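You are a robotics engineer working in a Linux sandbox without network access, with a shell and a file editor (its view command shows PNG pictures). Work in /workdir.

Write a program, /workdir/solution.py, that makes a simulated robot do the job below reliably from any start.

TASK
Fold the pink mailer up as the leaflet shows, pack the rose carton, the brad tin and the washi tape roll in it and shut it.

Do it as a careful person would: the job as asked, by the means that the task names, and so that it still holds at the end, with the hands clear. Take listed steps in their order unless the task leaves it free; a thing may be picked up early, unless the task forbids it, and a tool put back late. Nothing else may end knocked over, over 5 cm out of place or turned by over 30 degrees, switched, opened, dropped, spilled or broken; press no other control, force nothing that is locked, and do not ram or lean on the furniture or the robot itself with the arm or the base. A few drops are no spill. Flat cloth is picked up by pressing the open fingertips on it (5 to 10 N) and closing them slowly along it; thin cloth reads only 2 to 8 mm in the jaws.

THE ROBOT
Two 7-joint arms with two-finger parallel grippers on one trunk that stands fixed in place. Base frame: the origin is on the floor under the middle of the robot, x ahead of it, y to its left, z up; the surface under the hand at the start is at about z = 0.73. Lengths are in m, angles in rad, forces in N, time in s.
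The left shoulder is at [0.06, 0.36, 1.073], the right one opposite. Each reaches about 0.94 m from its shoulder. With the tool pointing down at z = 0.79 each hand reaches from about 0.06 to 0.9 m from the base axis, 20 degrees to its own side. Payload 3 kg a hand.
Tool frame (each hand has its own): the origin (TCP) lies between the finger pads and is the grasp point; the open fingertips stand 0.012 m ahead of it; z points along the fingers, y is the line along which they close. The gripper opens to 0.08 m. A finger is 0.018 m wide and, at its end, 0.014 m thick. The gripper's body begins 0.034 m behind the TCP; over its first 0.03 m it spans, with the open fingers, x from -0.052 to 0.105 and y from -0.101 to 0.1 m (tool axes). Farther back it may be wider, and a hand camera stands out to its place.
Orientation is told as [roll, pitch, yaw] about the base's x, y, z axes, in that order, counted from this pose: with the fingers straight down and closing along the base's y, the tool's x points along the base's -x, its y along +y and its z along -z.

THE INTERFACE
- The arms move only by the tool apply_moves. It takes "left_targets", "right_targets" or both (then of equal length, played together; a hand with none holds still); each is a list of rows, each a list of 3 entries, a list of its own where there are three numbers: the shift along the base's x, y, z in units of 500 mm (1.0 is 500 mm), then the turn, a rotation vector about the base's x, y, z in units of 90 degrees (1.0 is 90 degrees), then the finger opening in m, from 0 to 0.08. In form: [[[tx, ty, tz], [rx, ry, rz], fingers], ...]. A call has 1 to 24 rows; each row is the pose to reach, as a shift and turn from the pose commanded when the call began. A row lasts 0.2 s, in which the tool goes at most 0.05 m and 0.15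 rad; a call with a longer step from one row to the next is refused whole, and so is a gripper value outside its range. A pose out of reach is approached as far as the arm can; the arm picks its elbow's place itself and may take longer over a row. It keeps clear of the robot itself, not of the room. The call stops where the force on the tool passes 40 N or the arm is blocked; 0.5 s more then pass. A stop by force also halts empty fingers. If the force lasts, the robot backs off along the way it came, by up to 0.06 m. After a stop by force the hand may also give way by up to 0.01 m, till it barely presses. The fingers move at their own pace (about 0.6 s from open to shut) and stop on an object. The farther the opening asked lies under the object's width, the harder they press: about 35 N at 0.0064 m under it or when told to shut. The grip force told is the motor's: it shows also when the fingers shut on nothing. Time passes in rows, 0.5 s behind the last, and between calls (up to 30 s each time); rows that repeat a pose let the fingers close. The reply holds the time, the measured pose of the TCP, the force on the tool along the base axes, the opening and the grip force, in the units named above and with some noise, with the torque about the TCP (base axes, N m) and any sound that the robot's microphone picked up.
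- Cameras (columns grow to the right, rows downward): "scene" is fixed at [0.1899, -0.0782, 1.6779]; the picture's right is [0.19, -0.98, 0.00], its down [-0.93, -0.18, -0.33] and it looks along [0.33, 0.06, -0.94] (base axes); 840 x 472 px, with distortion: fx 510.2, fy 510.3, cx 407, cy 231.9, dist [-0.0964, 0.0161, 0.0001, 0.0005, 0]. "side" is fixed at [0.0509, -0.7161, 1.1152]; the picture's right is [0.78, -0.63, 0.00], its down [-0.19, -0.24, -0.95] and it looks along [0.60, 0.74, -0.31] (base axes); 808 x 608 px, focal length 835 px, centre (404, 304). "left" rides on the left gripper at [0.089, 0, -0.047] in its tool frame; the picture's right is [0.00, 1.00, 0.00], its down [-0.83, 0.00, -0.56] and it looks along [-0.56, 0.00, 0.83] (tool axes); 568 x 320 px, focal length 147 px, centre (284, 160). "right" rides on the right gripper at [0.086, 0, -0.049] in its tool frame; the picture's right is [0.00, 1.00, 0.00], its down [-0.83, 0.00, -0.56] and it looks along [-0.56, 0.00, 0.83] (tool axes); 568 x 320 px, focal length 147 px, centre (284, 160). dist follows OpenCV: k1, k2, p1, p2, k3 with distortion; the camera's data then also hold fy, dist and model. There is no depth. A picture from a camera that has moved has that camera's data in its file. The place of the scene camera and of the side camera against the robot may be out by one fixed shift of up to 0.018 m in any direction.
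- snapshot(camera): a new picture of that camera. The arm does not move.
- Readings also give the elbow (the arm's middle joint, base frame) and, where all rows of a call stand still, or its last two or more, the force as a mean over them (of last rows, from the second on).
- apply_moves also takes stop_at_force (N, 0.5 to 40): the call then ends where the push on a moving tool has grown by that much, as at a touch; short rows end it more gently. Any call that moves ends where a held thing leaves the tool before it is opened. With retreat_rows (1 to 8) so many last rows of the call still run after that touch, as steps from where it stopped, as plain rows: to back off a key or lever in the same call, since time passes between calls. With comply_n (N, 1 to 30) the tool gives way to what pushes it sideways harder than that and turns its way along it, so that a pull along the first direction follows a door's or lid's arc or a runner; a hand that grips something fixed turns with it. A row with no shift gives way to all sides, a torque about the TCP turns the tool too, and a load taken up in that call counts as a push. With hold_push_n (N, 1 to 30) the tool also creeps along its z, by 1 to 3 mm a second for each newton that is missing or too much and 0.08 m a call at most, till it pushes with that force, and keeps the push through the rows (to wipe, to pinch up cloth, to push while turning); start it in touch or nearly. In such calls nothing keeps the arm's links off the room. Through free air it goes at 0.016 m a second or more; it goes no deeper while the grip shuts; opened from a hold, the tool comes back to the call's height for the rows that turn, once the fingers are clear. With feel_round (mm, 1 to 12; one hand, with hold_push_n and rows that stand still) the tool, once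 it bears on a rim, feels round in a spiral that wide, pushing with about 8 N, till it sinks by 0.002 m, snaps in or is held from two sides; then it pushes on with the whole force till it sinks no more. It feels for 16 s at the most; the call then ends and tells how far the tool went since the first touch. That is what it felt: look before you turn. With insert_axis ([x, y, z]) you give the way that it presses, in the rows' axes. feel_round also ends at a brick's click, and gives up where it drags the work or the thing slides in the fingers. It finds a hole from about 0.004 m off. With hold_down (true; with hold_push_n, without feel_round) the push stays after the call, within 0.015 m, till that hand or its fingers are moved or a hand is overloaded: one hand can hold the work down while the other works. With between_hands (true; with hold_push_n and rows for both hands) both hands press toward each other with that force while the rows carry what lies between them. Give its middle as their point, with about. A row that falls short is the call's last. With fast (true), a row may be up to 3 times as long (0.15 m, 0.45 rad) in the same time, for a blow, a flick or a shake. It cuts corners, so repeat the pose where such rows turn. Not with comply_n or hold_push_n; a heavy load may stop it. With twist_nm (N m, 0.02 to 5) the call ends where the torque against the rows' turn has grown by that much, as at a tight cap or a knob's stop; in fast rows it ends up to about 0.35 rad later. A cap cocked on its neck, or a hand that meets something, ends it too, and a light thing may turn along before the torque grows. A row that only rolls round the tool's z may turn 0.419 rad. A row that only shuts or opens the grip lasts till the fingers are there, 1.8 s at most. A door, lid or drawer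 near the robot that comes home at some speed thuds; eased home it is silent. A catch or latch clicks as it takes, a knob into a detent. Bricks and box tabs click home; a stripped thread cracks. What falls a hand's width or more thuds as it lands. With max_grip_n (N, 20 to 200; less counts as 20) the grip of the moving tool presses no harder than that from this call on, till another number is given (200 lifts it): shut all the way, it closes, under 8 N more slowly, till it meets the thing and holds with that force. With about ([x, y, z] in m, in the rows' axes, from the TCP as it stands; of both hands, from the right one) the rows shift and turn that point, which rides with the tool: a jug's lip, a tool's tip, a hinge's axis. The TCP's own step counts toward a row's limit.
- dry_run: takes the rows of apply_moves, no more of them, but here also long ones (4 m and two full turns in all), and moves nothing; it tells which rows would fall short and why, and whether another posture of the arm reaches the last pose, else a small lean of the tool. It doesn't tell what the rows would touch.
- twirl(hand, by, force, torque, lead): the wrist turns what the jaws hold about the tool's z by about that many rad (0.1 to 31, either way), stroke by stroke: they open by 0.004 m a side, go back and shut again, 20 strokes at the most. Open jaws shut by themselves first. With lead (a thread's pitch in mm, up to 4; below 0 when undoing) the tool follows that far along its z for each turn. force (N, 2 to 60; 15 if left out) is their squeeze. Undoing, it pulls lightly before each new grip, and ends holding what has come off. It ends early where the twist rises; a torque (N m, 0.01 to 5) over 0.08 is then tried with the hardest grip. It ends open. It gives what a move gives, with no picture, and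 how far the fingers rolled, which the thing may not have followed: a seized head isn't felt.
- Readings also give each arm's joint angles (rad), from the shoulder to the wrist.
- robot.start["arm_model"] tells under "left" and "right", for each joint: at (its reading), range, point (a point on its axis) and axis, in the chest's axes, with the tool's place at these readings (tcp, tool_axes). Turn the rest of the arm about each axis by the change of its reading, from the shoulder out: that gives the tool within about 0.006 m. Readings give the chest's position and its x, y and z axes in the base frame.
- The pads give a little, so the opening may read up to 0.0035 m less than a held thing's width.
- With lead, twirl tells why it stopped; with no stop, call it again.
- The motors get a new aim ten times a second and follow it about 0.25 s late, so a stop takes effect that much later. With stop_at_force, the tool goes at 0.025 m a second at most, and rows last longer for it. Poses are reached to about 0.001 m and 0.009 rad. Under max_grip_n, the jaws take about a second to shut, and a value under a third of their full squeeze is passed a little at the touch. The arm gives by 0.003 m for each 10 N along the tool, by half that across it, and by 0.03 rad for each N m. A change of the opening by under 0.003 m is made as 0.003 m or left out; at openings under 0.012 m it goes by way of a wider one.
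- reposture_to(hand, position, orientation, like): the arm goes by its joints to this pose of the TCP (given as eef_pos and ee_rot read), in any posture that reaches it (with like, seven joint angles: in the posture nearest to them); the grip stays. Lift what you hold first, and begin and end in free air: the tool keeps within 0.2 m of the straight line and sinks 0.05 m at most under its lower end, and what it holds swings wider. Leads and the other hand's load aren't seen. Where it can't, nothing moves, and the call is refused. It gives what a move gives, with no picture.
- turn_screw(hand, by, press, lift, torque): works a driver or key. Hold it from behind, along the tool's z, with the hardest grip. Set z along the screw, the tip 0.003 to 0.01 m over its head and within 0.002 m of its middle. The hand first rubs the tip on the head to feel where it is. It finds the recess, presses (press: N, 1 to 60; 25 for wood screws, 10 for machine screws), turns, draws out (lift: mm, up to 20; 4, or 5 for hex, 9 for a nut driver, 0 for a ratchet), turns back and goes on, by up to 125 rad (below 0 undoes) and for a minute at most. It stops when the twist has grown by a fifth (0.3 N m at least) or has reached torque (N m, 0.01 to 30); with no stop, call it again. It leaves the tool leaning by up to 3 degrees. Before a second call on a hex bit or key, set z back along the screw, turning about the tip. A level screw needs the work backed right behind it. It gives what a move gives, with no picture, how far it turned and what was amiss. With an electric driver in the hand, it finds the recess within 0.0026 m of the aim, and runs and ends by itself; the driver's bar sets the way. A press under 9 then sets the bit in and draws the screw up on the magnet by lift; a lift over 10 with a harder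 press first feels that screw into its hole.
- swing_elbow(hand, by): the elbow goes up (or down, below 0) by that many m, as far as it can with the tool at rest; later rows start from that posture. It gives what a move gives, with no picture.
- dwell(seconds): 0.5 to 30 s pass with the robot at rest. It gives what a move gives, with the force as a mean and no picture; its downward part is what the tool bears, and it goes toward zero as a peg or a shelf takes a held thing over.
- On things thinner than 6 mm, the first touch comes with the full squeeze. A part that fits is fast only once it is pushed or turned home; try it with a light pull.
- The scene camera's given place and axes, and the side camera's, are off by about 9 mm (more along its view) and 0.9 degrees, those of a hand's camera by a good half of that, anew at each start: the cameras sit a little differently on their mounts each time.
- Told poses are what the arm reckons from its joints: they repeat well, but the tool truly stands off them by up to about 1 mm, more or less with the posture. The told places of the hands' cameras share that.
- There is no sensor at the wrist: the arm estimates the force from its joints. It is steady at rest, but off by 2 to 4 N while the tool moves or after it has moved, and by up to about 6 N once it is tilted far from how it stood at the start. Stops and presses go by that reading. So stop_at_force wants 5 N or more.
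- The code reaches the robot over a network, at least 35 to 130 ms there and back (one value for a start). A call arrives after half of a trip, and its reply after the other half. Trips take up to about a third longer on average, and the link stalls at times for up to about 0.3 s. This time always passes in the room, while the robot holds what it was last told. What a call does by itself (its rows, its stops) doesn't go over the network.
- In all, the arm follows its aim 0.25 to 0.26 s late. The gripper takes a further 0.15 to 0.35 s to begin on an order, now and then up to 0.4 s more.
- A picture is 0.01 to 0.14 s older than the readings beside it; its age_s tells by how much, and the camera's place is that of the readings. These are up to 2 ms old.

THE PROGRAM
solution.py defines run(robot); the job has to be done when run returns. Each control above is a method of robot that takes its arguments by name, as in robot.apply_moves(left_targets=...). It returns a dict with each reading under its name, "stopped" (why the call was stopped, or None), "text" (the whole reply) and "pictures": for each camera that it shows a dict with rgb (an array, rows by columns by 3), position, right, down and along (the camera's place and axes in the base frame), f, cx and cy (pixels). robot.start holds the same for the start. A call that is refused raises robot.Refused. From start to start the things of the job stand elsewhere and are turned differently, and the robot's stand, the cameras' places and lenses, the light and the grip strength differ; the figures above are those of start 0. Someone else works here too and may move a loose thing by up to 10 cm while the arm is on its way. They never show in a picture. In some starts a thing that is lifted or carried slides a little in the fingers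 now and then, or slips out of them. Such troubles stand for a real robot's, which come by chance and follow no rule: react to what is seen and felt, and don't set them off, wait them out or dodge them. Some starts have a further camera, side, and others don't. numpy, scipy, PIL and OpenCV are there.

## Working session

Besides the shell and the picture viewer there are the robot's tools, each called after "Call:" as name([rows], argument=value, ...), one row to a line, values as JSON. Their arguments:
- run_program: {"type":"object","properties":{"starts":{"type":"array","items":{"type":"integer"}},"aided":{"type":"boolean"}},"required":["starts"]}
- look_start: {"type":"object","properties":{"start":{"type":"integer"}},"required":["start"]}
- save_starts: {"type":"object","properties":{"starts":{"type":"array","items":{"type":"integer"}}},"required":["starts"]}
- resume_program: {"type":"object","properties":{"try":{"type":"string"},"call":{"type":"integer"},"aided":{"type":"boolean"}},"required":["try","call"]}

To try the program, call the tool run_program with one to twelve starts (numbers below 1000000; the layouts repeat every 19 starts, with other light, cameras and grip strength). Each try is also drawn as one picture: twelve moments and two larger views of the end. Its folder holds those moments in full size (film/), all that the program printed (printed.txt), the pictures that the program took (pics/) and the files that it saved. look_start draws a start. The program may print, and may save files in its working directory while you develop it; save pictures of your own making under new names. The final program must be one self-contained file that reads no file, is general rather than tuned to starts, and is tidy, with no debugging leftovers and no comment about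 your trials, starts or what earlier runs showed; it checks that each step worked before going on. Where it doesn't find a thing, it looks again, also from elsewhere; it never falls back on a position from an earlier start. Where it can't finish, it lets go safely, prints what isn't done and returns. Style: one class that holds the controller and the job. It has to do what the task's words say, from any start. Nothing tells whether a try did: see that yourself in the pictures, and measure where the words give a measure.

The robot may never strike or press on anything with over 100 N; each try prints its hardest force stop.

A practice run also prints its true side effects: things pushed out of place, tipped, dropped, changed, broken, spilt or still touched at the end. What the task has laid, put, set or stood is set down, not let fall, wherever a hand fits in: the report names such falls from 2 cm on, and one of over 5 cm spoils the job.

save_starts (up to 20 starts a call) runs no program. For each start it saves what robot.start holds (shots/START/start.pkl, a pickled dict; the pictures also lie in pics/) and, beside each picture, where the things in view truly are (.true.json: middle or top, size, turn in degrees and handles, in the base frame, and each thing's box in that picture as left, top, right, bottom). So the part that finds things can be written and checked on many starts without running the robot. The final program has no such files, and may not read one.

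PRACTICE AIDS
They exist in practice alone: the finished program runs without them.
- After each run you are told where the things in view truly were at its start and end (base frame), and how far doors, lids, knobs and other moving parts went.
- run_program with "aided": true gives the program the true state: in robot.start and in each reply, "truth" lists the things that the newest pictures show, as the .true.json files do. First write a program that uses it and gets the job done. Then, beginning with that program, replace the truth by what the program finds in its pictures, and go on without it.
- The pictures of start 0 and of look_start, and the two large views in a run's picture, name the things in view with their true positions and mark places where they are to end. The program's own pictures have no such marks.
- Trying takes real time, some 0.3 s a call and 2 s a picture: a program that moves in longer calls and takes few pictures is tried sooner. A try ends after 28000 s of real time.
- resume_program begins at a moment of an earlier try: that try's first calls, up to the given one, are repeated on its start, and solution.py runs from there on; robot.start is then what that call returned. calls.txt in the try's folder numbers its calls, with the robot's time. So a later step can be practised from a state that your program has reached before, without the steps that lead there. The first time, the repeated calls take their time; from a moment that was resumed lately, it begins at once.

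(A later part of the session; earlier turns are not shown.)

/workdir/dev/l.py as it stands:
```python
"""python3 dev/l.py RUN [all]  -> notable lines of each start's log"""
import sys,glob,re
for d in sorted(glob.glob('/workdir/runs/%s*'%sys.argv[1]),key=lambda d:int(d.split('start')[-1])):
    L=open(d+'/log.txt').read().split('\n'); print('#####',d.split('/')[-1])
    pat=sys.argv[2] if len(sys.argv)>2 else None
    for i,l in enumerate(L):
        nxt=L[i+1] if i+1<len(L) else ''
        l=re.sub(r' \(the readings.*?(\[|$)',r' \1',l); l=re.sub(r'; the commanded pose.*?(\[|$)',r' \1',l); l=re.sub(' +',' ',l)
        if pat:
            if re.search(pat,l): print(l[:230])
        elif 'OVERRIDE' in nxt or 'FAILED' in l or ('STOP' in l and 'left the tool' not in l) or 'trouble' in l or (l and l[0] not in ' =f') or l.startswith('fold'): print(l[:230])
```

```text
truly, parts that move: pink mailer right lid wing turns from 90 (shut) to 0 (open) degrees: 0 at the start, -0.6 to 172 on the way, 103.3 at the end; pink mailer lid turns from 90 (shut) to 0 (open) degrees: -0 at the start, -66.1 to 91.5 on the way, 91.5 at the end; pink mailer right back ear turns from 90 (shut) to 0 (open) degrees: 0 at the start, -12.5 to 114.7 on the way, 89.4 at the end; pink mailer tuck flap turns from 90 (shut) to 0 (open) degrees: -0 at the start, -0 to 108.4 on the way, 88 at the end; pink mailer back wall turns from 90 (shut) to 0 (open) degrees: -0 at the start, -0 to 150 on the way, 90.7 at the end; pink mailer right outer wall turns from 90 (shut) to 0 (open) degrees: -0 at the start, -0 to 90.6 on the way, 89.5 at the end; pink mailer right wall top turns from 90 (shut) to 0 (open) degrees: -0 at the start, -0 to 99 on the way, 89.7 at the end; pink mailer left lid wing turns from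 90 (shut) to 0 (open) degrees: 0 at the start, -1.5 to 172 on the way, 91.8 at the end
The mailer is folded, packed and shut.

start 178: the program ran to its end; ended at 802 s after 558 calls; force stops 0; side effects: none; picture: runs/080_start178/film.png
truly, at the start (base frame, m): pink mailer middle [0.542, -0.197, 0.731], turned -74.0 degrees; rose carton middle [0.576, 0.264, 0.746], turned 51.0 degrees; pink mailer inside top [0.545, -0.196, 0.733], turned -74.0 degrees; brad tin middle [0.64, 0.201, 0.746], turned 45.0 degrees; washi tape roll middle [0.704, 0.137, 0.746], turned 45.0 degrees; pink mailer front wall middle [0.467, -0.219, 0.731], turned to 0.0 degrees (shut 90.0, open 0.0); small project board middle [0.64, 0.201, 0.733], turned 45.0 degrees; pink mailer right front ear middle [0.496, -0.317, 0.731], turned to -0.0 degrees (shut 90.0, open 0.0); pink mailer right outer wall middle [0.572, -0.303, 0.731], turned to -0.0 degrees (shut 90.0, open 0.0); pink mailer right wall top middle [0.58, -0.331, 0.731], turned to -0.0 degrees (shut 90.0, open 0.0); pink mailer left front ear middle [0.44, -0.12, 0.731], turned to -0.0 degrees (shut 90.0, open 0.0); pink mailer right inner wall middle [0.588, -0.359, 0.731], turned to -0.0 degrees (shut 90.0, open 0.0); pink mailer back wall middle [0.617, -0.175, 0.731], turned to -0.0 degrees (shut 90.0, open 0.0); pink mailer right back ear middle [0.644, -0.274, 0.731], turned to 0.0 degrees (shut 90.0, open 0.0); pink mailer left outer wall middle [0.511, -0.091, 0.731], turned to -0.0 degrees (shut 90.0, open 0.0); pink mailer left wall top middle [0.503, -0.063, 0.731], turned to -0.0 degrees (shut 90.0, open 0.0)
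truly, at the end (base frame, m): pink mailer middle [0.467, -0.105, 0.732], turned -90.0 degrees; rose carton middle [0.486, -0.069, 0.744], turned 180.0 degrees; pink mailer inside top [0.471, -0.105, 0.733], turned -90.0 degrees; brad tin middle [0.49, -0.13, 0.743], turned 42.0 degrees; washi tape roll middle [0.451, -0.11, 0.743], turned 43.0 degrees; pink mailer left wall top middle [0.467, -0.025, 0.784], turned to 94.9 degrees (shut 90.0, open 0.0); pink mailer right wall top middle [0.466, -0.186, 0.785], turned to 89.9 degrees (shut 90.0, open 0.0); pink mailer left outer wall middle [0.467, -0.022, 0.758], turned to 89.5 degrees (shut 90.0, open 0.0); pink mailer right outer wall middle [0.466, -0.189, 0.758], turned to 89.5 degrees (shut 90.0, open 0.0); pink mailer left lid wing middle [0.468, -0.034, 0.763], turned to 93.1 degrees (shut 90.0, open 0.0); pink mailer left inner wall middle [0.467, -0.029, 0.758], turned to 84.3 degrees (shut 90.0, open 0.0); pink mailer left front ear middle [0.438, -0.025, 0.757], turned to 89.4 degrees (shut 90.0, open 0.0); pink mailer right inner wall middle [0.466, -0.182, 0.759], turned to 89.4 degrees (shut 90.0, open 0.0); pink mailer right lid wing middle [0.467, -0.173, 0.764], turned to 103.3 degrees (shut 90.0, open 0.0); pink mailer right front ear middle [0.436, -0.185, 0.757], turned to 89.4 degrees (shut 90.0, open 0.0); pink mailer left back ear middle [0.496, -0.026, 0.756], turned to 89.4 degrees (shut 90.0, open 0.0)
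truly, parts that move: pink mailer front wall turns from 90 (shut) to 0 (open) degrees: 0 at the start, 0 to 145.1 on the way, 89.3 at the end; pink mailer right front ear turns from 90 (shut) to 0 (open) degrees: -0 at the start, -22.3 to 116.5 on the way, 89.4 at the end; pink mailer right outer wall turns from 90 (shut) to 0 (open) degrees: -0 at the start, -0.5 to 90.6 on the way, 89.5 at the end; pink mailer right wall top turns from 90 (shut) to 0 (open) degrees: -0 at the start, -0 to 99 on the way, 89.9 at the end; pink mailer left front ear turns from 90 (shut) to 0 (open) degrees: -0 at the start, -22.3 to 115.8 on the way, 89.4 at the end; pink mailer right inner wall turns from 90 (shut) to 0 (open) degrees: -0 at the start, -0 to 99.6 on the way, 89.4 at the end; pink mailer back wall turns from 90 (shut) to 0 (open) degrees: -0 at the start, -0 to 149.1 on the way, 91.1 at the end; pink mailer right back ear turns from 90 (shut) to 0 (open) degrees: 0 at the start, -11 to 116.2 on the way, 89.4 at the end
The mailer is folded, packed and shut.

start 181: the program ran to its end; ended at 836 s after 584 calls; force stops 1, the hardest at 44 N; side effects: none; picture: runs/080_start181/film.png
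truly, at the start (base frame, m): pink mailer middle [0.334, -0.061, 0.731], turned -78.0 degrees; rose carton middle [0.476, 0.39, 0.746], turned 4.0 degrees; pink mailer inside top [0.338, -0.06, 0.733], turned -78.0 degrees; brad tin middle [0.472, 0.3, 0.746], turned -2.0 degrees; washi tape roll middle [0.469, 0.21, 0.746], turned -2.0 degrees; pink mailer right lid wing middle [0.504, -0.119, 0.731], turned to 0.0 degrees (shut 90.0, open 0.0); pink mailer lid middle [0.485, -0.03, 0.731], turned to -0.0 degrees (shut 90.0, open 0.0); pink mailer tuck flap middle [0.556, -0.015, 0.731], turned to -0.0 degrees (shut 90.0, open 0.0); pink mailer right back ear middle [0.429, -0.146, 0.731], turned to 0.0 degrees (shut 90.0, open 0.0); pink mailer back wall middle [0.41, -0.045, 0.731], turned to -0.0 degrees (shut 90.0, open 0.0); mailer leaflet middle [0.756, -0.04, 0.863], turned -84.0 degrees; small project board middle [0.472, 0.3, 0.733], turned -2.0 degrees; pink mailer left lid wing middle [0.467, 0.06, 0.731], turned to 0.0 degrees (shut 90.0, open 0.0); pink mailer right outer wall middle [0.356, -0.169, 0.731], turned to -0.0 degrees (shut 90.0, open 0.0); pink mailer left back ear middle [0.388, 0.055, 0.731], turned to 0.0 degrees (shut 90.0, open 0.0); pink mailer right wall top middle [0.362, -0.198, 0.731], turned to -0.0 degrees (shut 90.0, open 0.0)
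truly, at the end (base frame, m): pink mailer middle [0.471, -0.066, 0.732], turned -90.0 degrees; rose carton middle [0.491, -0.028, 0.744], turned 0.0 degrees; pink mailer inside top [0.475, -0.066, 0.733], turned -90.0 degrees; brad tin middle [0.495, -0.091, 0.743], turned -5.0 degrees; washi tape roll middle [0.455, -0.071, 0.743], turned -4.0 degrees; pink mailer left wall top middle [0.471, 0.015, 0.784], turned to 94.9 degrees (shut 90.0, open 0.0); pink mailer right wall top middle [0.47, -0.146, 0.785], turned to 89.9 degrees (shut 90.0, open 0.0); pink mailer left outer wall middle [0.471, 0.018, 0.758], turned to 89.5 degrees (shut 90.0, open 0.0); pink mailer left lid wing middle [0.472, 0.006, 0.764], turned to 90.6 degrees (shut 90.0, open 0.0); pink mailer right outer wall middle [0.47, -0.149, 0.758], turned to 89.5 degrees (shut 90.0, open 0.0); pink mailer left inner wall middle [0.471, 0.011, 0.758], turned to 84.3 degrees (shut 90.0, open 0.0); pink mailer left front ear middle [0.442, 0.015, 0.757], turned to 89.4 degrees (shut 90.0, open 0.0); pink mailer right inner wall middle [0.47, -0.142, 0.759], turned to 89.3 degrees (shut 90.0, open 0.0); pink mailer right lid wing middle [0.472, -0.133, 0.764], turned to 103.3 degrees (shut 90.0, open 0.0); pink mailer right front ear middle [0.441, -0.145, 0.757], turned to 89.4 degrees (shut 90.0, open 0.0); pink mailer left back ear middle [0.5, 0.014, 0.756], turned to 89.4 degrees (shut 90.0, open 0.0)
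truly, parts that move: pink mailer right lid wing turns from 90 (shut) to 0 (open) degrees: 0 at the start, -0.3 to 172 on the way, 103.3 at the end; pink mailer lid turns from 90 (shut) to 0 (open) degrees: -0 at the start, -66.3 to 91.5 on the way, 91.5 at the end; pink mailer tuck flap turns from 90 (shut) to 0 (open) degrees: -0 at the start, -0 to 103 on the way, 87.9 at the end; pink mailer right back ear turns from 90 (shut) to 0 (open) degrees: 0 at the start, -13.3 to 114.1 on the way, 89.4 at the end; pink mailer back wall turns from 90 (shut) to 0 (open) degrees: -0 at the start, -0 to 150.2 on the way, 90.5 at the end; pink mailer left lid wing turns from 90 (shut) to 0 (open) degrees: 0 at the start, -1.4 to 172 on the way, 90.6 at the end; pink mailer right outer wall turns from 90 (shut) to 0 (open) degrees: -0 at the start, -0.1 to 90.7 on the way, 89.5 at the end; pink mailer left back ear turns from 90 (shut) to 0 (open) degrees: 0 at the start, -29.7 to 115.2 on the way, 89.4 at the end
The mailer is folded, packed and shut.

start 180: the program ran to its end; ended at 799 s after 548 calls; force stops 0; side effects: none; picture: runs/080_start180/film.png
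truly, at the start (base frame, m): pink mailer middle [0.523, -0.247, 0.731], turned -114.0 degrees; rose carton middle [0.543, 0.024, 0.746], turned -174.0 degrees; pink mailer inside top [0.527, -0.249, 0.733], turned -114.0 degrees; brad tin middle [0.544, 0.114, 0.746], turned 180.0 degrees; washi tape roll middle [0.544, 0.204, 0.746], turned 180.0 degrees; pink mailer front wall middle [0.452, -0.215, 0.731], turned to 0.0 degrees (shut 90.0, open 0.0); small project board middle [0.544, 0.114, 0.733], turned 180.0 degrees; pink mailer back wall middle [0.595, -0.279, 0.731], turned to -0.0 degrees (shut 90.0, open 0.0); pink mailer left front ear middle [0.495, -0.122, 0.731], turned to -0.0 degrees (shut 90.0, open 0.0); pink mailer left outer wall middle [0.568, -0.147, 0.731], turned to -0.0 degrees (shut 90.0, open 0.0); pink mailer right front ear middle [0.412, -0.309, 0.731], turned to -0.0 degrees (shut 90.0, open 0.0); pink mailer right outer wall middle [0.478, -0.347, 0.731], turned to -0.0 degrees (shut 90.0, open 0.0); pink mailer left wall top middle [0.58, -0.119, 0.731], turned to -0.0 degrees (shut 90.0, open 0.0); pink mailer right wall top middle [0.466, -0.375, 0.731], turned to -0.0 degrees (shut 90.0, open 0.0); pink mailer left back ear middle [0.635, -0.185, 0.731], turned to 0.0 degrees (shut 90.0, open 0.0); pink mailer right back ear middle [0.551, -0.372, 0.731], turned to 0.0 degrees (shut 90.0, open 0.0)
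truly, at the end (base frame, m): pink mailer middle [0.468, -0.248, 0.732], turned -91.0 degrees; rose carton middle [0.489, -0.21, 0.744], turned 179.0 degrees; pink mailer inside top [0.472, -0.248, 0.733], turned -91.0 degrees; brad tin middle [0.492, -0.272, 0.743], turned 176.0 degrees; washi tape roll middle [0.452, -0.252, 0.743], turned 177.0 degrees; pink mailer left wall top middle [0.469, -0.167, 0.784], turned to 94.9 degrees (shut 90.0, open 0.0); pink mailer right wall top middle [0.466, -0.328, 0.784], turned to 90.7 degrees (shut 90.0, open 0.0); pink mailer left outer wall middle [0.469, -0.164, 0.758], turned to 89.5 degrees (shut 90.0, open 0.0); pink mailer right outer wall middle [0.466, -0.331, 0.758], turned to 89.5 degrees (shut 90.0, open 0.0); pink mailer left lid wing middle [0.47, -0.176, 0.763], turned to 92.4 degrees (shut 90.0, open 0.0); pink mailer left inner wall middle [0.469, -0.171, 0.758], turned to 84.3 degrees (shut 90.0, open 0.0); pink mailer left front ear middle [0.44, -0.167, 0.757], turned to 89.4 degrees (shut 90.0, open 0.0); pink mailer right inner wall middle [0.466, -0.324, 0.759], turned to 88.6 degrees (shut 90.0, open 0.0); pink mailer right lid wing middle [0.467, -0.315, 0.764], turned to 103.3 degrees (shut 90.0, open 0.0); pink mailer right front ear middle [0.437, -0.327, 0.757], turned to 89.4 degrees (shut 90.0, open 0.0); pink mailer right back ear middle [0.495, -0.328, 0.756], turned to 89.4 degrees (shut 90.0, open 0.0)
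truly, parts that move: pink mailer front wall turns from 90 (shut) to 0 (open) degrees: 0 at the start, 0 to 145.5 on the way, 89.3 at the end; pink mailer back wall turns from 90 (shut) to 0 (open) degrees: -0 at the start, -0.1 to 149.7 on the way, 91.1 at the end; pink mailer left front ear turns from 90 (shut) to 0 (open) degrees: -0 at the start, -23.3 to 113.3 on the way, 89.4 at the end; pink mailer left outer wall turns from 90 (shut) to 0 (open) degrees: -0 at the start, -0 to 90.5 on the way, 89.5 at the end; pink mailer right front ear turns from 90 (shut) to 0 (open) degrees: -0 at the start, -23.3 to 117 on the way, 89.4 at the end; pink mailer right outer wall turns from 90 (shut) to 0 (open) degrees: -0 at the start, -0.1 to 90.5 on the way, 89.5 at the end; pink mailer left wall top turns from 90 (shut) to 0 (open) degrees: -0 at the start, -0 to 98.6 on the way, 94.9 at the end; pink mailer right wall top turns from 90 (shut) to 0 (open) degrees: -0 at the start, -0 to 99 on the way, 90.7 at the end
The mailer is folded, packed and shut.

start 182: the program ran to its end; ended at 839 s after 558 calls; force stops 0; side effects: none; picture: runs/080_start182/film.png
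truly, at the start (base frame, m): pink mailer middle [0.486, -0.184, 0.731], turned 154.0 degrees; rose carton middle [0.538, 0.083, 0.746], turned -136.0 degrees; pink mailer inside top [0.484, -0.188, 0.733], turned 154.0 degrees; brad tin middle [0.483, 0.154, 0.746], turned -142.0 degrees; washi tape roll middle [0.428, 0.226, 0.746], turned -142.0 degrees; pink mailer left back ear middle [0.545, -0.298, 0.731], turned to 0.0 degrees (shut 90.0, open 0.0); pink mailer left inner wall middle [0.638, -0.257, 0.731], turned to -0.0 degrees (shut 90.0, open 0.0); pink mailer left wall top middle [0.612, -0.245, 0.731], turned to -0.0 degrees (shut 90.0, open 0.0); pink mailer left lid wing middle [0.501, -0.364, 0.731], turned to 0.0 degrees (shut 90.0, open 0.0); pink mailer left outer wall middle [0.585, -0.232, 0.731], turned to -0.0 degrees (shut 90.0, open 0.0); pink mailer back wall middle [0.452, -0.255, 0.731], turned to -0.0 degrees (shut 90.0, open 0.0); pink mailer lid middle [0.419, -0.324, 0.731], turned to -0.0 degrees (shut 90.0, open 0.0); pink mailer left front ear middle [0.611, -0.16, 0.731], turned to -0.0 degrees (shut 90.0, open 0.0); small project board middle [0.483, 0.154, 0.733], turned -142.0 degrees; pink mailer tuck flap middle [0.388, -0.389, 0.731], turned to -0.0 degrees (shut 90.0, open 0.0); pink mailer front wall middle [0.52, -0.114, 0.731], turned to 0.0 degrees (shut 90.0, open 0.0)
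truly, at the end (base frame, m): pink mailer middle [0.463, -0.216, 0.732], turned -89.0 degrees; rose carton middle [0.482, -0.177, 0.744], turned 1.0 degrees; pink mailer inside top [0.467, -0.216, 0.733], turned -89.0 degrees; brad tin middle [0.485, -0.24, 0.743], turned -144.0 degrees; washi tape roll middle [0.444, -0.22, 0.743], turned -144.0 degrees; pink mailer left wall top middle [0.462, -0.136, 0.784], turned to 94.9 degrees (shut 90.0, open 0.0); pink mailer right wall top middle [0.464, -0.296, 0.785], turned to 90.0 degrees (shut 90.0, open 0.0); pink mailer left outer wall middle [0.462, -0.133, 0.758], turned to 89.5 degrees (shut 90.0, open 0.0); pink mailer right outer wall middle [0.464, -0.3, 0.758], turned to 89.5 degrees (shut 90.0, open 0.0); pink mailer left lid wing middle [0.463, -0.145, 0.763], turned to 93.9 degrees (shut 90.0, open 0.0); pink mailer left inner wall middle [0.462, -0.14, 0.758], turned to 84.3 degrees (shut 90.0, open 0.0); pink mailer right inner wall middle [0.463, -0.292, 0.759], turned to 89.2 degrees (shut 90.0, open 0.0); pink mailer left back ear middle [0.49, -0.136, 0.756], turned to 89.4 degrees (shut 90.0, open 0.0); pink mailer right lid wing middle [0.464, -0.284, 0.764], turned to 103.3 degrees (shut 90.0, open 0.0); pink mailer left front ear middle [0.432, -0.136, 0.757], turned to 89.4 degrees (shut 90.0, open 0.0); pink mailer right front ear middle [0.434, -0.297, 0.757], turned to 89.4 degrees (shut 90.0, open 0.0)
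truly, parts that move: pink mailer left back ear turns from 90 (shut) to 0 (open) degrees: 0 at the start, -30.1 to 113.6 on the way, 89.4 at the end; pink mailer left inner wall turns from 90 (shut) to 0 (open) degrees: -0 at the start, -0 to 109.1 on the way, 84.3 at the end; pink mailer left wall top turns from 90 (shut) to 0 (open) degrees: -0 at the start, -0 to 99.3 on the way, 94.9 at the end; pink mailer left lid wing turns from 90 (shut) to 0 (open) degrees: 0 at the start, -2.2 to 172 on the way, 93.9 at the end; pink mailer left outer wall turns from 90 (shut) to 0 (open) degrees: -0 at the start, -0 to 90.5 on the way, 89.5 at the end; pink mailer back wall turns from 90 (shut) to 0 (open) degrees: -0 at the start, -0 to 150.2 on the way, 91.2 at the end; pink mailer lid turns from 90 (shut) to 0 (open) degrees: -0 at the start, -67.2 to 91.5 on the way, 91.5 at the end; pink mailer left front ear turns from 90 (shut) to 0 (open) degrees: -0 at the start, -22.4 to 111.9 on the way, 89.4 at the end
The mailer is folded, packed and shut.

start 156: the program ran to its end; ended at 800 s after 541 calls; force stops 0; side effects: none; picture: runs/080_start156/film.png
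truly, at the start (base frame, m): pink mailer middle [0.571, -0.228, 0.731], turned 133.0 degrees; rose carton middle [0.667, 0.041, 0.746], turned 173.0 degrees; pink mailer inside top [0.569, -0.231, 0.733], turned 133.0 degrees; brad tin middle [0.687, 0.129, 0.746], turned 167.0 degrees; washi tape roll middle [0.706, 0.217, 0.746], turned 167.0 degrees; pink mailer right back ear middle [0.446, -0.207, 0.731], turned to 0.0 degrees (shut 90.0, open 0.0); pink mailer back wall middle [0.515, -0.282, 0.731], turned to -0.0 degrees (shut 90.0, open 0.0); pink mailer right outer wall middle [0.496, -0.148, 0.731], turned to -0.0 degrees (shut 90.0, open 0.0); pink mailer right wall top middle [0.476, -0.127, 0.731], turned to -0.0 degrees (shut 90.0, open 0.0); small project board middle [0.687, 0.129, 0.733], turned 167.0 degrees; pink mailer right lid wing middle [0.396, -0.269, 0.731], turned to 0.0 degrees (shut 90.0, open 0.0); pink mailer lid middle [0.459, -0.334, 0.731], turned to -0.0 degrees (shut 90.0, open 0.0); pink mailer right inner wall middle [0.456, -0.106, 0.731], turned to 0.0 degrees (shut 90.0, open 0.0); pink mailer right front ear middle [0.557, -0.101, 0.731], turned to -0.0 degrees (shut 90.0, open 0.0); pink mailer front wall middle [0.628, -0.175, 0.731], turned to 0.0 degrees (shut 90.0, open 0.0); pink mailer left back ear middle [0.586, -0.355, 0.731], turned to 0.0 degrees (shut 90.0, open 0.0)
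truly, at the end (base frame, m): pink mailer middle [0.479, -0.222, 0.732], turned -90.0 degrees; rose carton middle [0.498, -0.184, 0.744], turned 180.0 degrees; pink mailer inside top [0.483, -0.222, 0.733], turned -90.0 degrees; brad tin middle [0.502, -0.245, 0.743], turned 164.0 degrees; washi tape roll middle [0.462, -0.226, 0.743], turned 164.0 degrees; pink mailer right wall top middle [0.478, -0.302, 0.785], turned to 90.3 degrees (shut 90.0, open 0.0); pink mailer left wall top middle [0.479, -0.142, 0.784], turned to 94.9 degrees (shut 90.0, open 0.0); pink mailer right outer wall middle [0.478, -0.306, 0.758], turned to 89.5 degrees (shut 90.0, open 0.0); pink mailer left outer wall middle [0.479, -0.139, 0.758], turned to 89.5 degrees (shut 90.0, open 0.0); pink mailer left lid wing middle [0.48, -0.152, 0.763], turned to 94.4 degrees (shut 90.0, open 0.0); pink mailer right inner wall middle [0.478, -0.299, 0.759], turned to 88.9 degrees (shut 90.0, open 0.0); pink mailer right lid wing middle [0.479, -0.29, 0.764], turned to 103.3 degrees (shut 90.0, open 0.0); pink mailer left inner wall middle [0.479, -0.146, 0.758], turned to 84.3 degrees (shut 90.0, open 0.0); pink mailer right front ear middle [0.449, -0.302, 0.757], turned to 89.4 degrees (shut 90.0, open 0.0); pink mailer left front ear middle [0.449, -0.142, 0.757], turned to 89.4 degrees (shut 90.0, open 0.0); pink mailer right back ear middle [0.507, -0.302, 0.756], turned to 89.4 degrees (shut 90.0, open 0.0)
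truly, parts that move: pink mailer right back ear turns from 90 (shut) to 0 (open) degrees: 0 at the start, -11 to 114.5 on the way, 89.4 at the end; pink mailer back wall turns from 90 (shut) to 0 (open) degrees: -0 at the start, -0 to 148.9 on the way, 91.1 at the end; pink mailer right outer wall turns from 90 (shut) to 0 (open) degrees: -0 at the start, -0 to 90.7 on the way, 89.5 at the end; pink mailer right wall top turns from 90 (shut) to 0 (open) degrees: -0 at the start, -0 to 98.8 on the way, 90.3 at the end; pink mailer right lid wing turns from 90 (shut) to 0 (open) degrees: 0 at the start, 0 to 172 on the way, 103.3 at the end; pink mailer lid turns from 90 (shut) to 0 (open) degrees: -0 at the start, -64.8 to 91.5 on the way, 91.5 at the end; pink mailer right inner wall turns from 90 (shut) to 0 (open) degrees: 0 at the start, 0 to 108.3 on the way, 88.9 at the end; pink mailer right front ear turns from 90 (shut) to 0 (open) degrees: -0 at the start, -22.7 to 116.4 on the way, 89.4 at the end
The mailer is folded, packed and shut.

start 163: the program ran to its end; ended at 871 s after 597 calls; force stops 0; side effects: none; picture: runs/080_start163/film.png
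truly, at the start (base frame, m): pink mailer middle [0.486, -0.184, 0.731], turned 154.0 degrees; rose carton middle [0.538, 0.083, 0.746], turned -136.0 degrees; pink mailer inside top [0.484, -0.188, 0.733], turned 154.0 degrees; brad tin middle [0.483, 0.155, 0.746], turned -142.0 degrees; washi tape roll middle [0.428, 0.226, 0.746], turned -142.0 degrees; pink mailer left back ear middle [0.545, -0.297, 0.731], turned to 0.0 degrees (shut 90.0, open 0.0); pink mailer left outer wall middle [0.585, -0.232, 0.731], turned to -0.0 degrees (shut 90.0, open 0.0); pink mailer left wall top middle [0.612, -0.245, 0.731], turned to -0.0 degrees (shut 90.0, open 0.0); pink mailer left inner wall middle [0.638, -0.257, 0.731], turned to -0.0 degrees (shut 90.0, open 0.0); pink mailer left lid wing middle [0.501, -0.363, 0.731], turned to 0.0 degrees (shut 90.0, open 0.0); pink mailer back wall middle [0.452, -0.255, 0.731], turned to -0.0 degrees (shut 90.0, open 0.0); pink mailer left front ear middle [0.611, -0.159, 0.731], turned to -0.0 degrees (shut 90.0, open 0.0); small project board middle [0.483, 0.155, 0.733], turned -142.0 degrees; pink mailer lid middle [0.419, -0.323, 0.731], turned to -0.0 degrees (shut 90.0, open 0.0); pink mailer front wall middle [0.52, -0.114, 0.731], turned to 0.0 degrees (shut 90.0, open 0.0); pink mailer tuck flap middle [0.388, -0.389, 0.731], turned to -0.0 degrees (shut 90.0, open 0.0)
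truly, at the end (base frame, m): pink mailer middle [0.468, -0.218, 0.732], turned -90.0 degrees; rose carton middle [0.489, -0.18, 0.744], turned 0.0 degrees; pink mailer inside top [0.472, -0.218, 0.733], turned -90.0 degrees; brad tin middle [0.493, -0.241, 0.743], turned -147.0 degrees; washi tape roll middle [0.452, -0.222, 0.743], turned -144.0 degrees; pink mailer left wall top middle [0.469, -0.138, 0.784], turned to 94.9 degrees (shut 90.0, open 0.0); pink mailer right wall top middle [0.468, -0.298, 0.784], turned to 90.7 degrees (shut 90.0, open 0.0); pink mailer left outer wall middle [0.469, -0.135, 0.758], turned to 89.5 degrees (shut 90.0, open 0.0); pink mailer right outer wall middle [0.468, -0.302, 0.758], turned to 89.5 degrees (shut 90.0, open 0.0); pink mailer left lid wing middle [0.47, -0.147, 0.763], turned to 93.9 degrees (shut 90.0, open 0.0); pink mailer left inner wall middle [0.469, -0.142, 0.758], turned to 84.4 degrees (shut 90.0, open 0.0); pink mailer left front ear middle [0.44, -0.138, 0.757], turned to 89.4 degrees (shut 90.0, open 0.0); pink mailer right inner wall middle [0.468, -0.294, 0.759], turned to 88.5 degrees (shut 90.0, open 0.0); pink mailer right lid wing middle [0.469, -0.286, 0.764], turned to 103.3 degrees (shut 90.0, open 0.0); pink mailer right front ear middle [0.438, -0.298, 0.757], turned to 89.4 degrees (shut 90.0, open 0.0); pink mailer left back ear middle [0.498, -0.138, 0.756], turned to 89.4 degrees (shut 90.0, open 0.0)
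truly, parts that move: pink mailer left back ear turns from 90 (shut) to 0 (open) degrees: 0 at the start, -29.7 to 112 on the way, 89.4 at the end; pink mailer left outer wall turns from 90 (shut) to 0 (open) degrees: -0 at the start, -0 to 90.5 on the way, 89.5 at the end; pink mailer left wall top turns from 90 (shut) to 0 (open) degrees: -0 at the start, -0 to 99.1 on the way, 94.9 at the end; pink mailer left inner wall turns from 90 (shut) to 0 (open) degrees: -0 at the start, -0 to 108.5 on the way, 84.4 at the end; pink mailer left lid wing turns from 90 (shut) to 0 (open) degrees: 0 at the start, -1.9 to 172 on the way, 93.9 at the end; pink mailer back wall turns from 90 (shut) to 0 (open) degrees: -0 at the start, -0 to 150.1 on the way, 91.2 at the end; pink mailer left front ear turns from 90 (shut) to 0 (open) degrees: -0 at the start, -24 to 111.8 on the way, 89.4 at the end; pink mailer lid turns from 90 (shut) to 0 (open) degrees: -0 at the start, -66.3 to 91.5 on the way, 91.5 at the end
The mailer is folded, packed and shut.

start 167: the program ran to its end; ended at 839 s after 540 calls; force stops 0; side effects: none; picture: runs/080_start167/film.png
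truly, at the start (base frame, m): pink mailer middle [0.501, -0.248, 0.731], turned -101.0 degrees; rose carton middle [0.662, 0.044, 0.746], turned -142.0 degrees; pink mailer inside top [0.505, -0.249, 0.733], turned -101.0 degrees; brad tin middle [0.615, 0.121, 0.746], turned -148.0 degrees; washi tape roll middle [0.567, 0.198, 0.746], turned -148.0 degrees; small project board middle [0.615, 0.121, 0.733], turned -148.0 degrees; pink mailer back wall middle [0.577, -0.264, 0.731], turned to -0.0 degrees (shut 90.0, open 0.0); pink mailer right back ear middle [0.556, -0.364, 0.731], turned to 0.0 degrees (shut 90.0, open 0.0); pink mailer right outer wall middle [0.479, -0.356, 0.731], turned to -0.0 degrees (shut 90.0, open 0.0); pink mailer front wall middle [0.425, -0.233, 0.731], turned to 0.0 degrees (shut 90.0, open 0.0); pink mailer right wall top middle [0.473, -0.385, 0.731], turned to -0.0 degrees (shut 90.0, open 0.0); pink mailer lid middle [0.652, -0.279, 0.731], turned to -0.0 degrees (shut 90.0, open 0.0); pink mailer right front ear middle [0.406, -0.333, 0.731], turned to -0.0 degrees (shut 90.0, open 0.0); pink mailer left back ear middle [0.596, -0.163, 0.731], turned to 0.0 degrees (shut 90.0, open 0.0); pink mailer left outer wall middle [0.523, -0.14, 0.731], turned to -0.0 degrees (shut 90.0, open 0.0); pink mailer right lid wing middle [0.635, -0.368, 0.731], turned to 0.0 degrees (shut 90.0, open 0.0)
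truly, at the end (base frame, m): pink mailer middle [0.468, -0.252, 0.732], turned -89.0 degrees; rose carton middle [0.489, -0.214, 0.744], turned 1.0 degrees; pink mailer inside top [0.472, -0.252, 0.733], turned -89.0 degrees; brad tin middle [0.494, -0.276, 0.743], turned -150.0 degrees; washi tape roll middle [0.453, -0.257, 0.743], turned -149.0 degrees; pink mailer left wall top middle [0.467, -0.171, 0.784], turned to 94.9 degrees (shut 90.0, open 0.0); pink mailer right wall top middle [0.468, -0.332, 0.785], turned to 89.9 degrees (shut 90.0, open 0.0); pink mailer left outer wall middle [0.467, -0.168, 0.758], turned to 89.5 degrees (shut 90.0, open 0.0); pink mailer left lid wing middle [0.468, -0.181, 0.763], turned to 93.1 degrees (shut 90.0, open 0.0); pink mailer right outer wall middle [0.468, -0.335, 0.758], turned to 89.5 degrees (shut 90.0, open 0.0); pink mailer left inner wall middle [0.467, -0.175, 0.758], turned to 84.3 degrees (shut 90.0, open 0.0); pink mailer left front ear middle [0.437, -0.172, 0.757], turned to 89.4 degrees (shut 90.0, open 0.0); pink mailer left back ear middle [0.495, -0.171, 0.756], turned to 89.4 degrees (shut 90.0, open 0.0); pink mailer right inner wall middle [0.468, -0.328, 0.759], turned to 89.3 degrees (shut 90.0, open 0.0); pink mailer right lid wing middle [0.469, -0.319, 0.764], turned to 103.3 degrees (shut 90.0, open 0.0); pink mailer right front ear middle [0.439, -0.332, 0.757], turned to 89.4 degrees (shut 90.0, open 0.0)
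truly, parts that move: pink mailer back wall turns from 90 (shut) to 0 (open) degrees: -0 at the start, -0 to 150.4 on the way, 91.1 at the end; pink mailer right back ear turns from 90 (shut) to 0 (open) degrees: 0 at the start, -15.1 to 117.5 on the way, 89.4 at the end; pink mailer right outer wall turns from 90 (shut) to 0 (open) degrees: -0 at the start, -0.1 to 90.6 on the way, 89.5 at the end; pink mailer front wall turns from 90 (shut) to 0 (open) degrees: 0 at the start, 0 to 144.5 on the way, 89.3 at the end; pink mailer right wall top turns from 90 (shut) to 0 (open) degrees: -0 at the start, -0 to 98.8 on the way, 89.9 at the end; pink mailer lid turns from 90 (shut) to 0 (open) degrees: -0 at the start, -67 to 91.5 on the way, 91.5 at the end; pink mailer right front ear turns from 90 (shut) to 0 (open) degrees: -0 at the start, -20.7 to 115.8 on the way, 89.4 at the end; pink mailer left back ear turns from 90 (shut) to 0 (open) degrees: 0 at the start, -30.8 to 113.2 on the way, 89.4 at the end
The mailer is folded, packed and shut.

start 126: the program ran to its end; ended at 786 s after 563 calls; force stops 0; side effects: none; picture: runs/080_start126/film.png
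truly, at the start (base frame, m): pink mailer middle [0.421, -0.175, 0.731], turned -114.0 degrees; rose carton middle [0.578, 0.179, 0.746], turned -94.0 degrees; pink mailer inside top [0.425, -0.177, 0.733], turned -114.0 degrees; brad tin middle [0.489, 0.194, 0.746], turned -100.0 degrees; washi tape roll middle [0.401, 0.209, 0.746], turned -100.0 degrees; pink mailer back wall middle [0.493, -0.207, 0.731], turned to -0.0 degrees (shut 90.0, open 0.0); pink mailer left back ear middle [0.532, -0.112, 0.731], turned to 0.0 degrees (shut 90.0, open 0.0); pink mailer lid middle [0.563, -0.237, 0.731], turned to -0.0 degrees (shut 90.0, open 0.0); pink mailer left lid wing middle [0.6, -0.154, 0.731], turned to 0.0 degrees (shut 90.0, open 0.0); pink mailer left outer wall middle [0.465, -0.074, 0.731], turned to -0.0 degrees (shut 90.0, open 0.0); pink mailer right back ear middle [0.45, -0.3, 0.731], turned to 0.0 degrees (shut 90.0, open 0.0); pink mailer left wall top middle [0.477, -0.047, 0.731], turned to -0.0 degrees (shut 90.0, open 0.0); pink mailer right lid wing middle [0.527, -0.321, 0.731], turned to 0.0 degrees (shut 90.0, open 0.0); pink mailer tuck flap middle [0.629, -0.266, 0.731], turned to -0.0 degrees (shut 90.0, open 0.0); pink mailer right outer wall middle [0.377, -0.276, 0.731], turned to -0.0 degrees (shut 90.0, open 0.0); pink mailer left inner wall middle [0.489, -0.02, 0.731], turned to -0.0 degrees (shut 90.0, open 0.0)
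truly, at the end (base frame, m): pink mailer middle [0.468, -0.249, 0.731], turned -86.0 degrees; rose carton middle [0.473, 0.003, 0.75], turned 7.0 degrees; pink mailer inside top [0.472, -0.249, 0.733], turned -86.0 degrees; brad tin middle [0.489, 0.194, 0.746], turned -100.0 degrees; washi tape roll middle [0.401, 0.209, 0.746], turned -100.0 degrees; pink mailer left lid wing middle [0.551, -0.152, 0.819], turned to -1.5 degrees (shut 90.0, open 0.0); pink mailer right lid wing middle [0.563, -0.334, 0.819], turned to -0.3 degrees (shut 90.0, open 0.0); pink mailer left wall top middle [0.463, -0.169, 0.785], turned to 90.1 degrees (shut 90.0, open 0.0); pink mailer right wall top middle [0.474, -0.329, 0.785], turned to 90.1 degrees (shut 90.0, open 0.0); pink mailer left outer wall middle [0.462, -0.166, 0.758], turned to 89.5 degrees (shut 90.0, open 0.0); pink mailer right outer wall middle [0.474, -0.333, 0.758], turned to 89.5 degrees (shut 90.0, open 0.0); pink mailer left inner wall middle [0.463, -0.173, 0.759], turned to 89.1 degrees (shut 90.0, open 0.0); pink mailer left back ear middle [0.492, -0.167, 0.757], turned to 89.4 degrees (shut 90.0, open 0.0); pink mailer right inner wall middle [0.473, -0.326, 0.759], turned to 89.1 degrees (shut 90.0, open 0.0); pink mailer right front ear middle [0.445, -0.331, 0.756], turned to 89.4 degrees (shut 90.0, open 0.0); pink mailer left front ear middle [0.434, -0.171, 0.756], turned to 89.4 degrees (shut 90.0, open 0.0)
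truly, parts that move: pink mailer back wall turns from 90 (shut) to 0 (open) degrees: -0 at the start, -0.1 to 148.5 on the way, 89.5 at the end; pink mailer left back ear turns from 90 (shut) to 0 (open) degrees: 0 at the start, -25.7 to 114.4 on the way, 89.4 at the end; pink mailer lid turns from 90 (shut) to 0 (open) degrees: -0 at the start, -64.5 to 39.5 on the way, -46.4 at the end; pink mailer left lid wing turns from 90 (shut) to 0 (open) degrees: 0 at the start, -1.6 to 2.1 on the way, -1.5 at the end; pink mailer left outer wall turns from 90 (shut) to 0 (open) degrees: -0 at the start, -0 to 90.5 on the way, 89.5 at the end; pink mailer right back ear turns from 90 (shut) to 0 (open) degrees: 0 at the start, -10.7 to 115.1 on the way, 89.4 at the end; pink mailer left wall top turns from 90 (shut) to 0 (open) degrees: -0 at the start, -0 to 99.3 on the way, 90.1 at the end; pink mailer right lid wing turns from 90 (shut) to 0 (open) degrees: 0 at the start, -0.3 to 0.2 on the way, -0.3 at the end
Not done: could not pack the rose carton

start 162: the program ran to its end; ended at 900 s after 624 calls; force stops 2, the hardest at 40 N; side effects: none; picture: runs/080_start162/film.png
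truly, at the start (base frame, m): pink mailer middle [0.334, -0.061, 0.731], turned -78.0 degrees; rose carton middle [0.476, 0.39, 0.746], turned 4.0 degrees; pink mailer inside top [0.338, -0.06, 0.733], turned -78.0 degrees; brad tin middle [0.472, 0.3, 0.746], turned -2.0 degrees; washi tape roll middle [0.469, 0.21, 0.746], turned -2.0 degrees; mailer leaflet middle [0.756, -0.04, 0.863], turned -84.0 degrees; pink mailer tuck flap middle [0.556, -0.015, 0.731], turned to -0.0 degrees (shut 90.0, open 0.0); small project board middle [0.472, 0.3, 0.733], turned -2.0 degrees; pink mailer lid middle [0.485, -0.03, 0.731], turned to -0.0 degrees (shut 90.0, open 0.0); pink mailer right lid wing middle [0.504, -0.119, 0.731], turned to 0.0 degrees (shut 90.0, open 0.0); pink mailer left lid wing middle [0.467, 0.06, 0.731], turned to 0.0 degrees (shut 90.0, open 0.0); pink mailer back wall middle [0.41, -0.045, 0.731], turned to -0.0 degrees (shut 90.0, open 0.0); pink mailer right back ear middle [0.429, -0.146, 0.731], turned to 0.0 degrees (shut 90.0, open 0.0); pink mailer left back ear middle [0.388, 0.055, 0.731], turned to 0.0 degrees (shut 90.0, open 0.0); pink mailer right outer wall middle [0.356, -0.169, 0.731], turned to -0.0 degrees (shut 90.0, open 0.0); pink mailer right wall top middle [0.362, -0.198, 0.731], turned to -0.0 degrees (shut 90.0, open 0.0)
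truly, at the end (base frame, m): pink mailer middle [0.472, -0.065, 0.732], turned -88.0 degrees; rose carton middle [0.488, -0.027, 0.744], turned 3.0 degrees; pink mailer inside top [0.476, -0.065, 0.733], turned -88.0 degrees; brad tin middle [0.497, -0.086, 0.743], turned -2.0 degrees; washi tape roll middle [0.454, -0.07, 0.743], turned -10.0 degrees; pink mailer right wall top middle [0.475, -0.145, 0.785], turned to 89.9 degrees (shut 90.0, open 0.0); pink mailer left wall top middle [0.47, 0.015, 0.784], turned to 94.8 degrees (shut 90.0, open 0.0); pink mailer left outer wall middle [0.47, 0.019, 0.758], turned to 89.5 degrees (shut 90.0, open 0.0); pink mailer right outer wall middle [0.475, -0.148, 0.758], turned to 89.5 degrees (shut 90.0, open 0.0); pink mailer left lid wing middle [0.471, 0.007, 0.763], turned to 91.7 degrees (shut 90.0, open 0.0); pink mailer right inner wall middle [0.475, -0.141, 0.759], turned to 89.4 degrees (shut 90.0, open 0.0); pink mailer right front ear middle [0.445, -0.146, 0.757], turned to 89.4 degrees (shut 90.0, open 0.0); pink mailer left inner wall middle [0.47, 0.012, 0.758], turned to 84.4 degrees (shut 90.0, open 0.0); pink mailer right lid wing middle [0.475, -0.132, 0.764], turned to 103.3 degrees (shut 90.0, open 0.0); pink mailer left front ear middle [0.44, 0.014, 0.757], turned to 89.4 degrees (shut 90.0, open 0.0); pink mailer left back ear middle [0.498, 0.016, 0.756], turned to 89.4 degrees (shut 90.0, open 0.0)
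truly, parts that move: pink mailer tuck flap turns from 90 (shut) to 0 (open) degrees: -0 at the start, -0.1 to 109.8 on the way, 88 at the end; pink mailer lid turns from 90 (shut) to 0 (open) degrees: -0 at the start, -64.3 to 91.5 on the way, 91.5 at the end; pink mailer right lid wing turns from 90 (shut) to 0 (open) degrees: 0 at the start, -0.1 to 172 on the way, 103.3 at the end; pink mailer left lid wing turns from 90 (shut) to 0 (open) degrees: 0 at the start, -1.6 to 172 on the way, 91.7 at the end; pink mailer back wall turns from 90 (shut) to 0 (open) degrees: -0 at the start, -0 to 148.8 on the way, 91.2 at the end; pink mailer right back ear turns from 90 (shut) to 0 (open) degrees: 0 at the start, -10.9 to 116.4 on the way, 89.4 at the end; pink mailer left back ear turns from 90 (shut) to 0 (open) degrees: 0 at the start, -26.2 to 111 on the way, 89.4 at the end; pink mailer right outer wall turns from 90 (shut) to 0 (open) degrees: -0 at the start, -0.1 to 90.8 on the way, 89.5 at the end
The mailer is folded, packed and shut.
```

```bash
cd /workdir && python3 dev/l.py 080 'While|STOP(?!.*left the tool)|FAILED|thud|Not done' | cut -c1-260
```

```text
##### 080_start126
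While trying to pack the rose carton: stopped in row 6 (left hand): the held thing left the tool 
While trying to pack the rose carton: the rose carton is no longer where it was
While trying to pack the rose carton: the rose carton is no longer where it was
While trying to pack the rose carton: the rose carton is no longer where it was
While trying to pack the rose carton: the rose carton is no longer where it was
Not done: could not pack the rose carton
##### 080_start156
##### 080_start162
 #27 STOP stopped in row 16 (left hand): the force on the tool passed its limit at 40 N [turn_blank:934 feel_table:804]
While trying to turn the blank: stopped in row 16 (left hand): the force on the tool passed its limit at 40 N 
 #143 STOP stopped in row 5 (right hand): the force on the tool passed its limit at 40 N [raise_back:1044 prop_lid:1000 meet_edge:814]
While trying to raise the back wall: stopped in row 5 (right hand): the force on the tool passed its limit at 40 N 
##### 080_start163
 #437 STOP stopped in row 2 (left hand): the force on the tool changed by as much as was asked [pack:1371 stow:1352 put_by:1339 lower:283]
While trying to pack the brad tin: stopped in row 4 (left hand): the held thing left the tool 
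##### 080_start167
##### 080_start173
 #27 STOP stopped in row 16 (left hand): the force on the tool passed its limit at 40 N [turn_blank:934 feel_table:804]
While trying to turn the blank: stopped in row 16 (left hand): the force on the tool passed its limit at 40 N 
 #55 STOP stopped in row 18 (left hand): the force on the tool passed its limit at 40 N [turn_blank:934 feel_table:804]
While trying to turn the blank: stopped in row 18 (left hand): the force on the tool passed its limit at 40 N 
##### 080_start176
##### 080_start177
##### 080_start178
##### 080_start180
##### 080_start181
 #27 STOP stopped in row 18 (left hand): the force on the tool passed its limit at 44 N [turn_blank:934 feel_table:804]
While trying to turn the blank: stopped in row 18 (left hand): the force on the tool passed its limit at 44 N 
##### 080_start182
```

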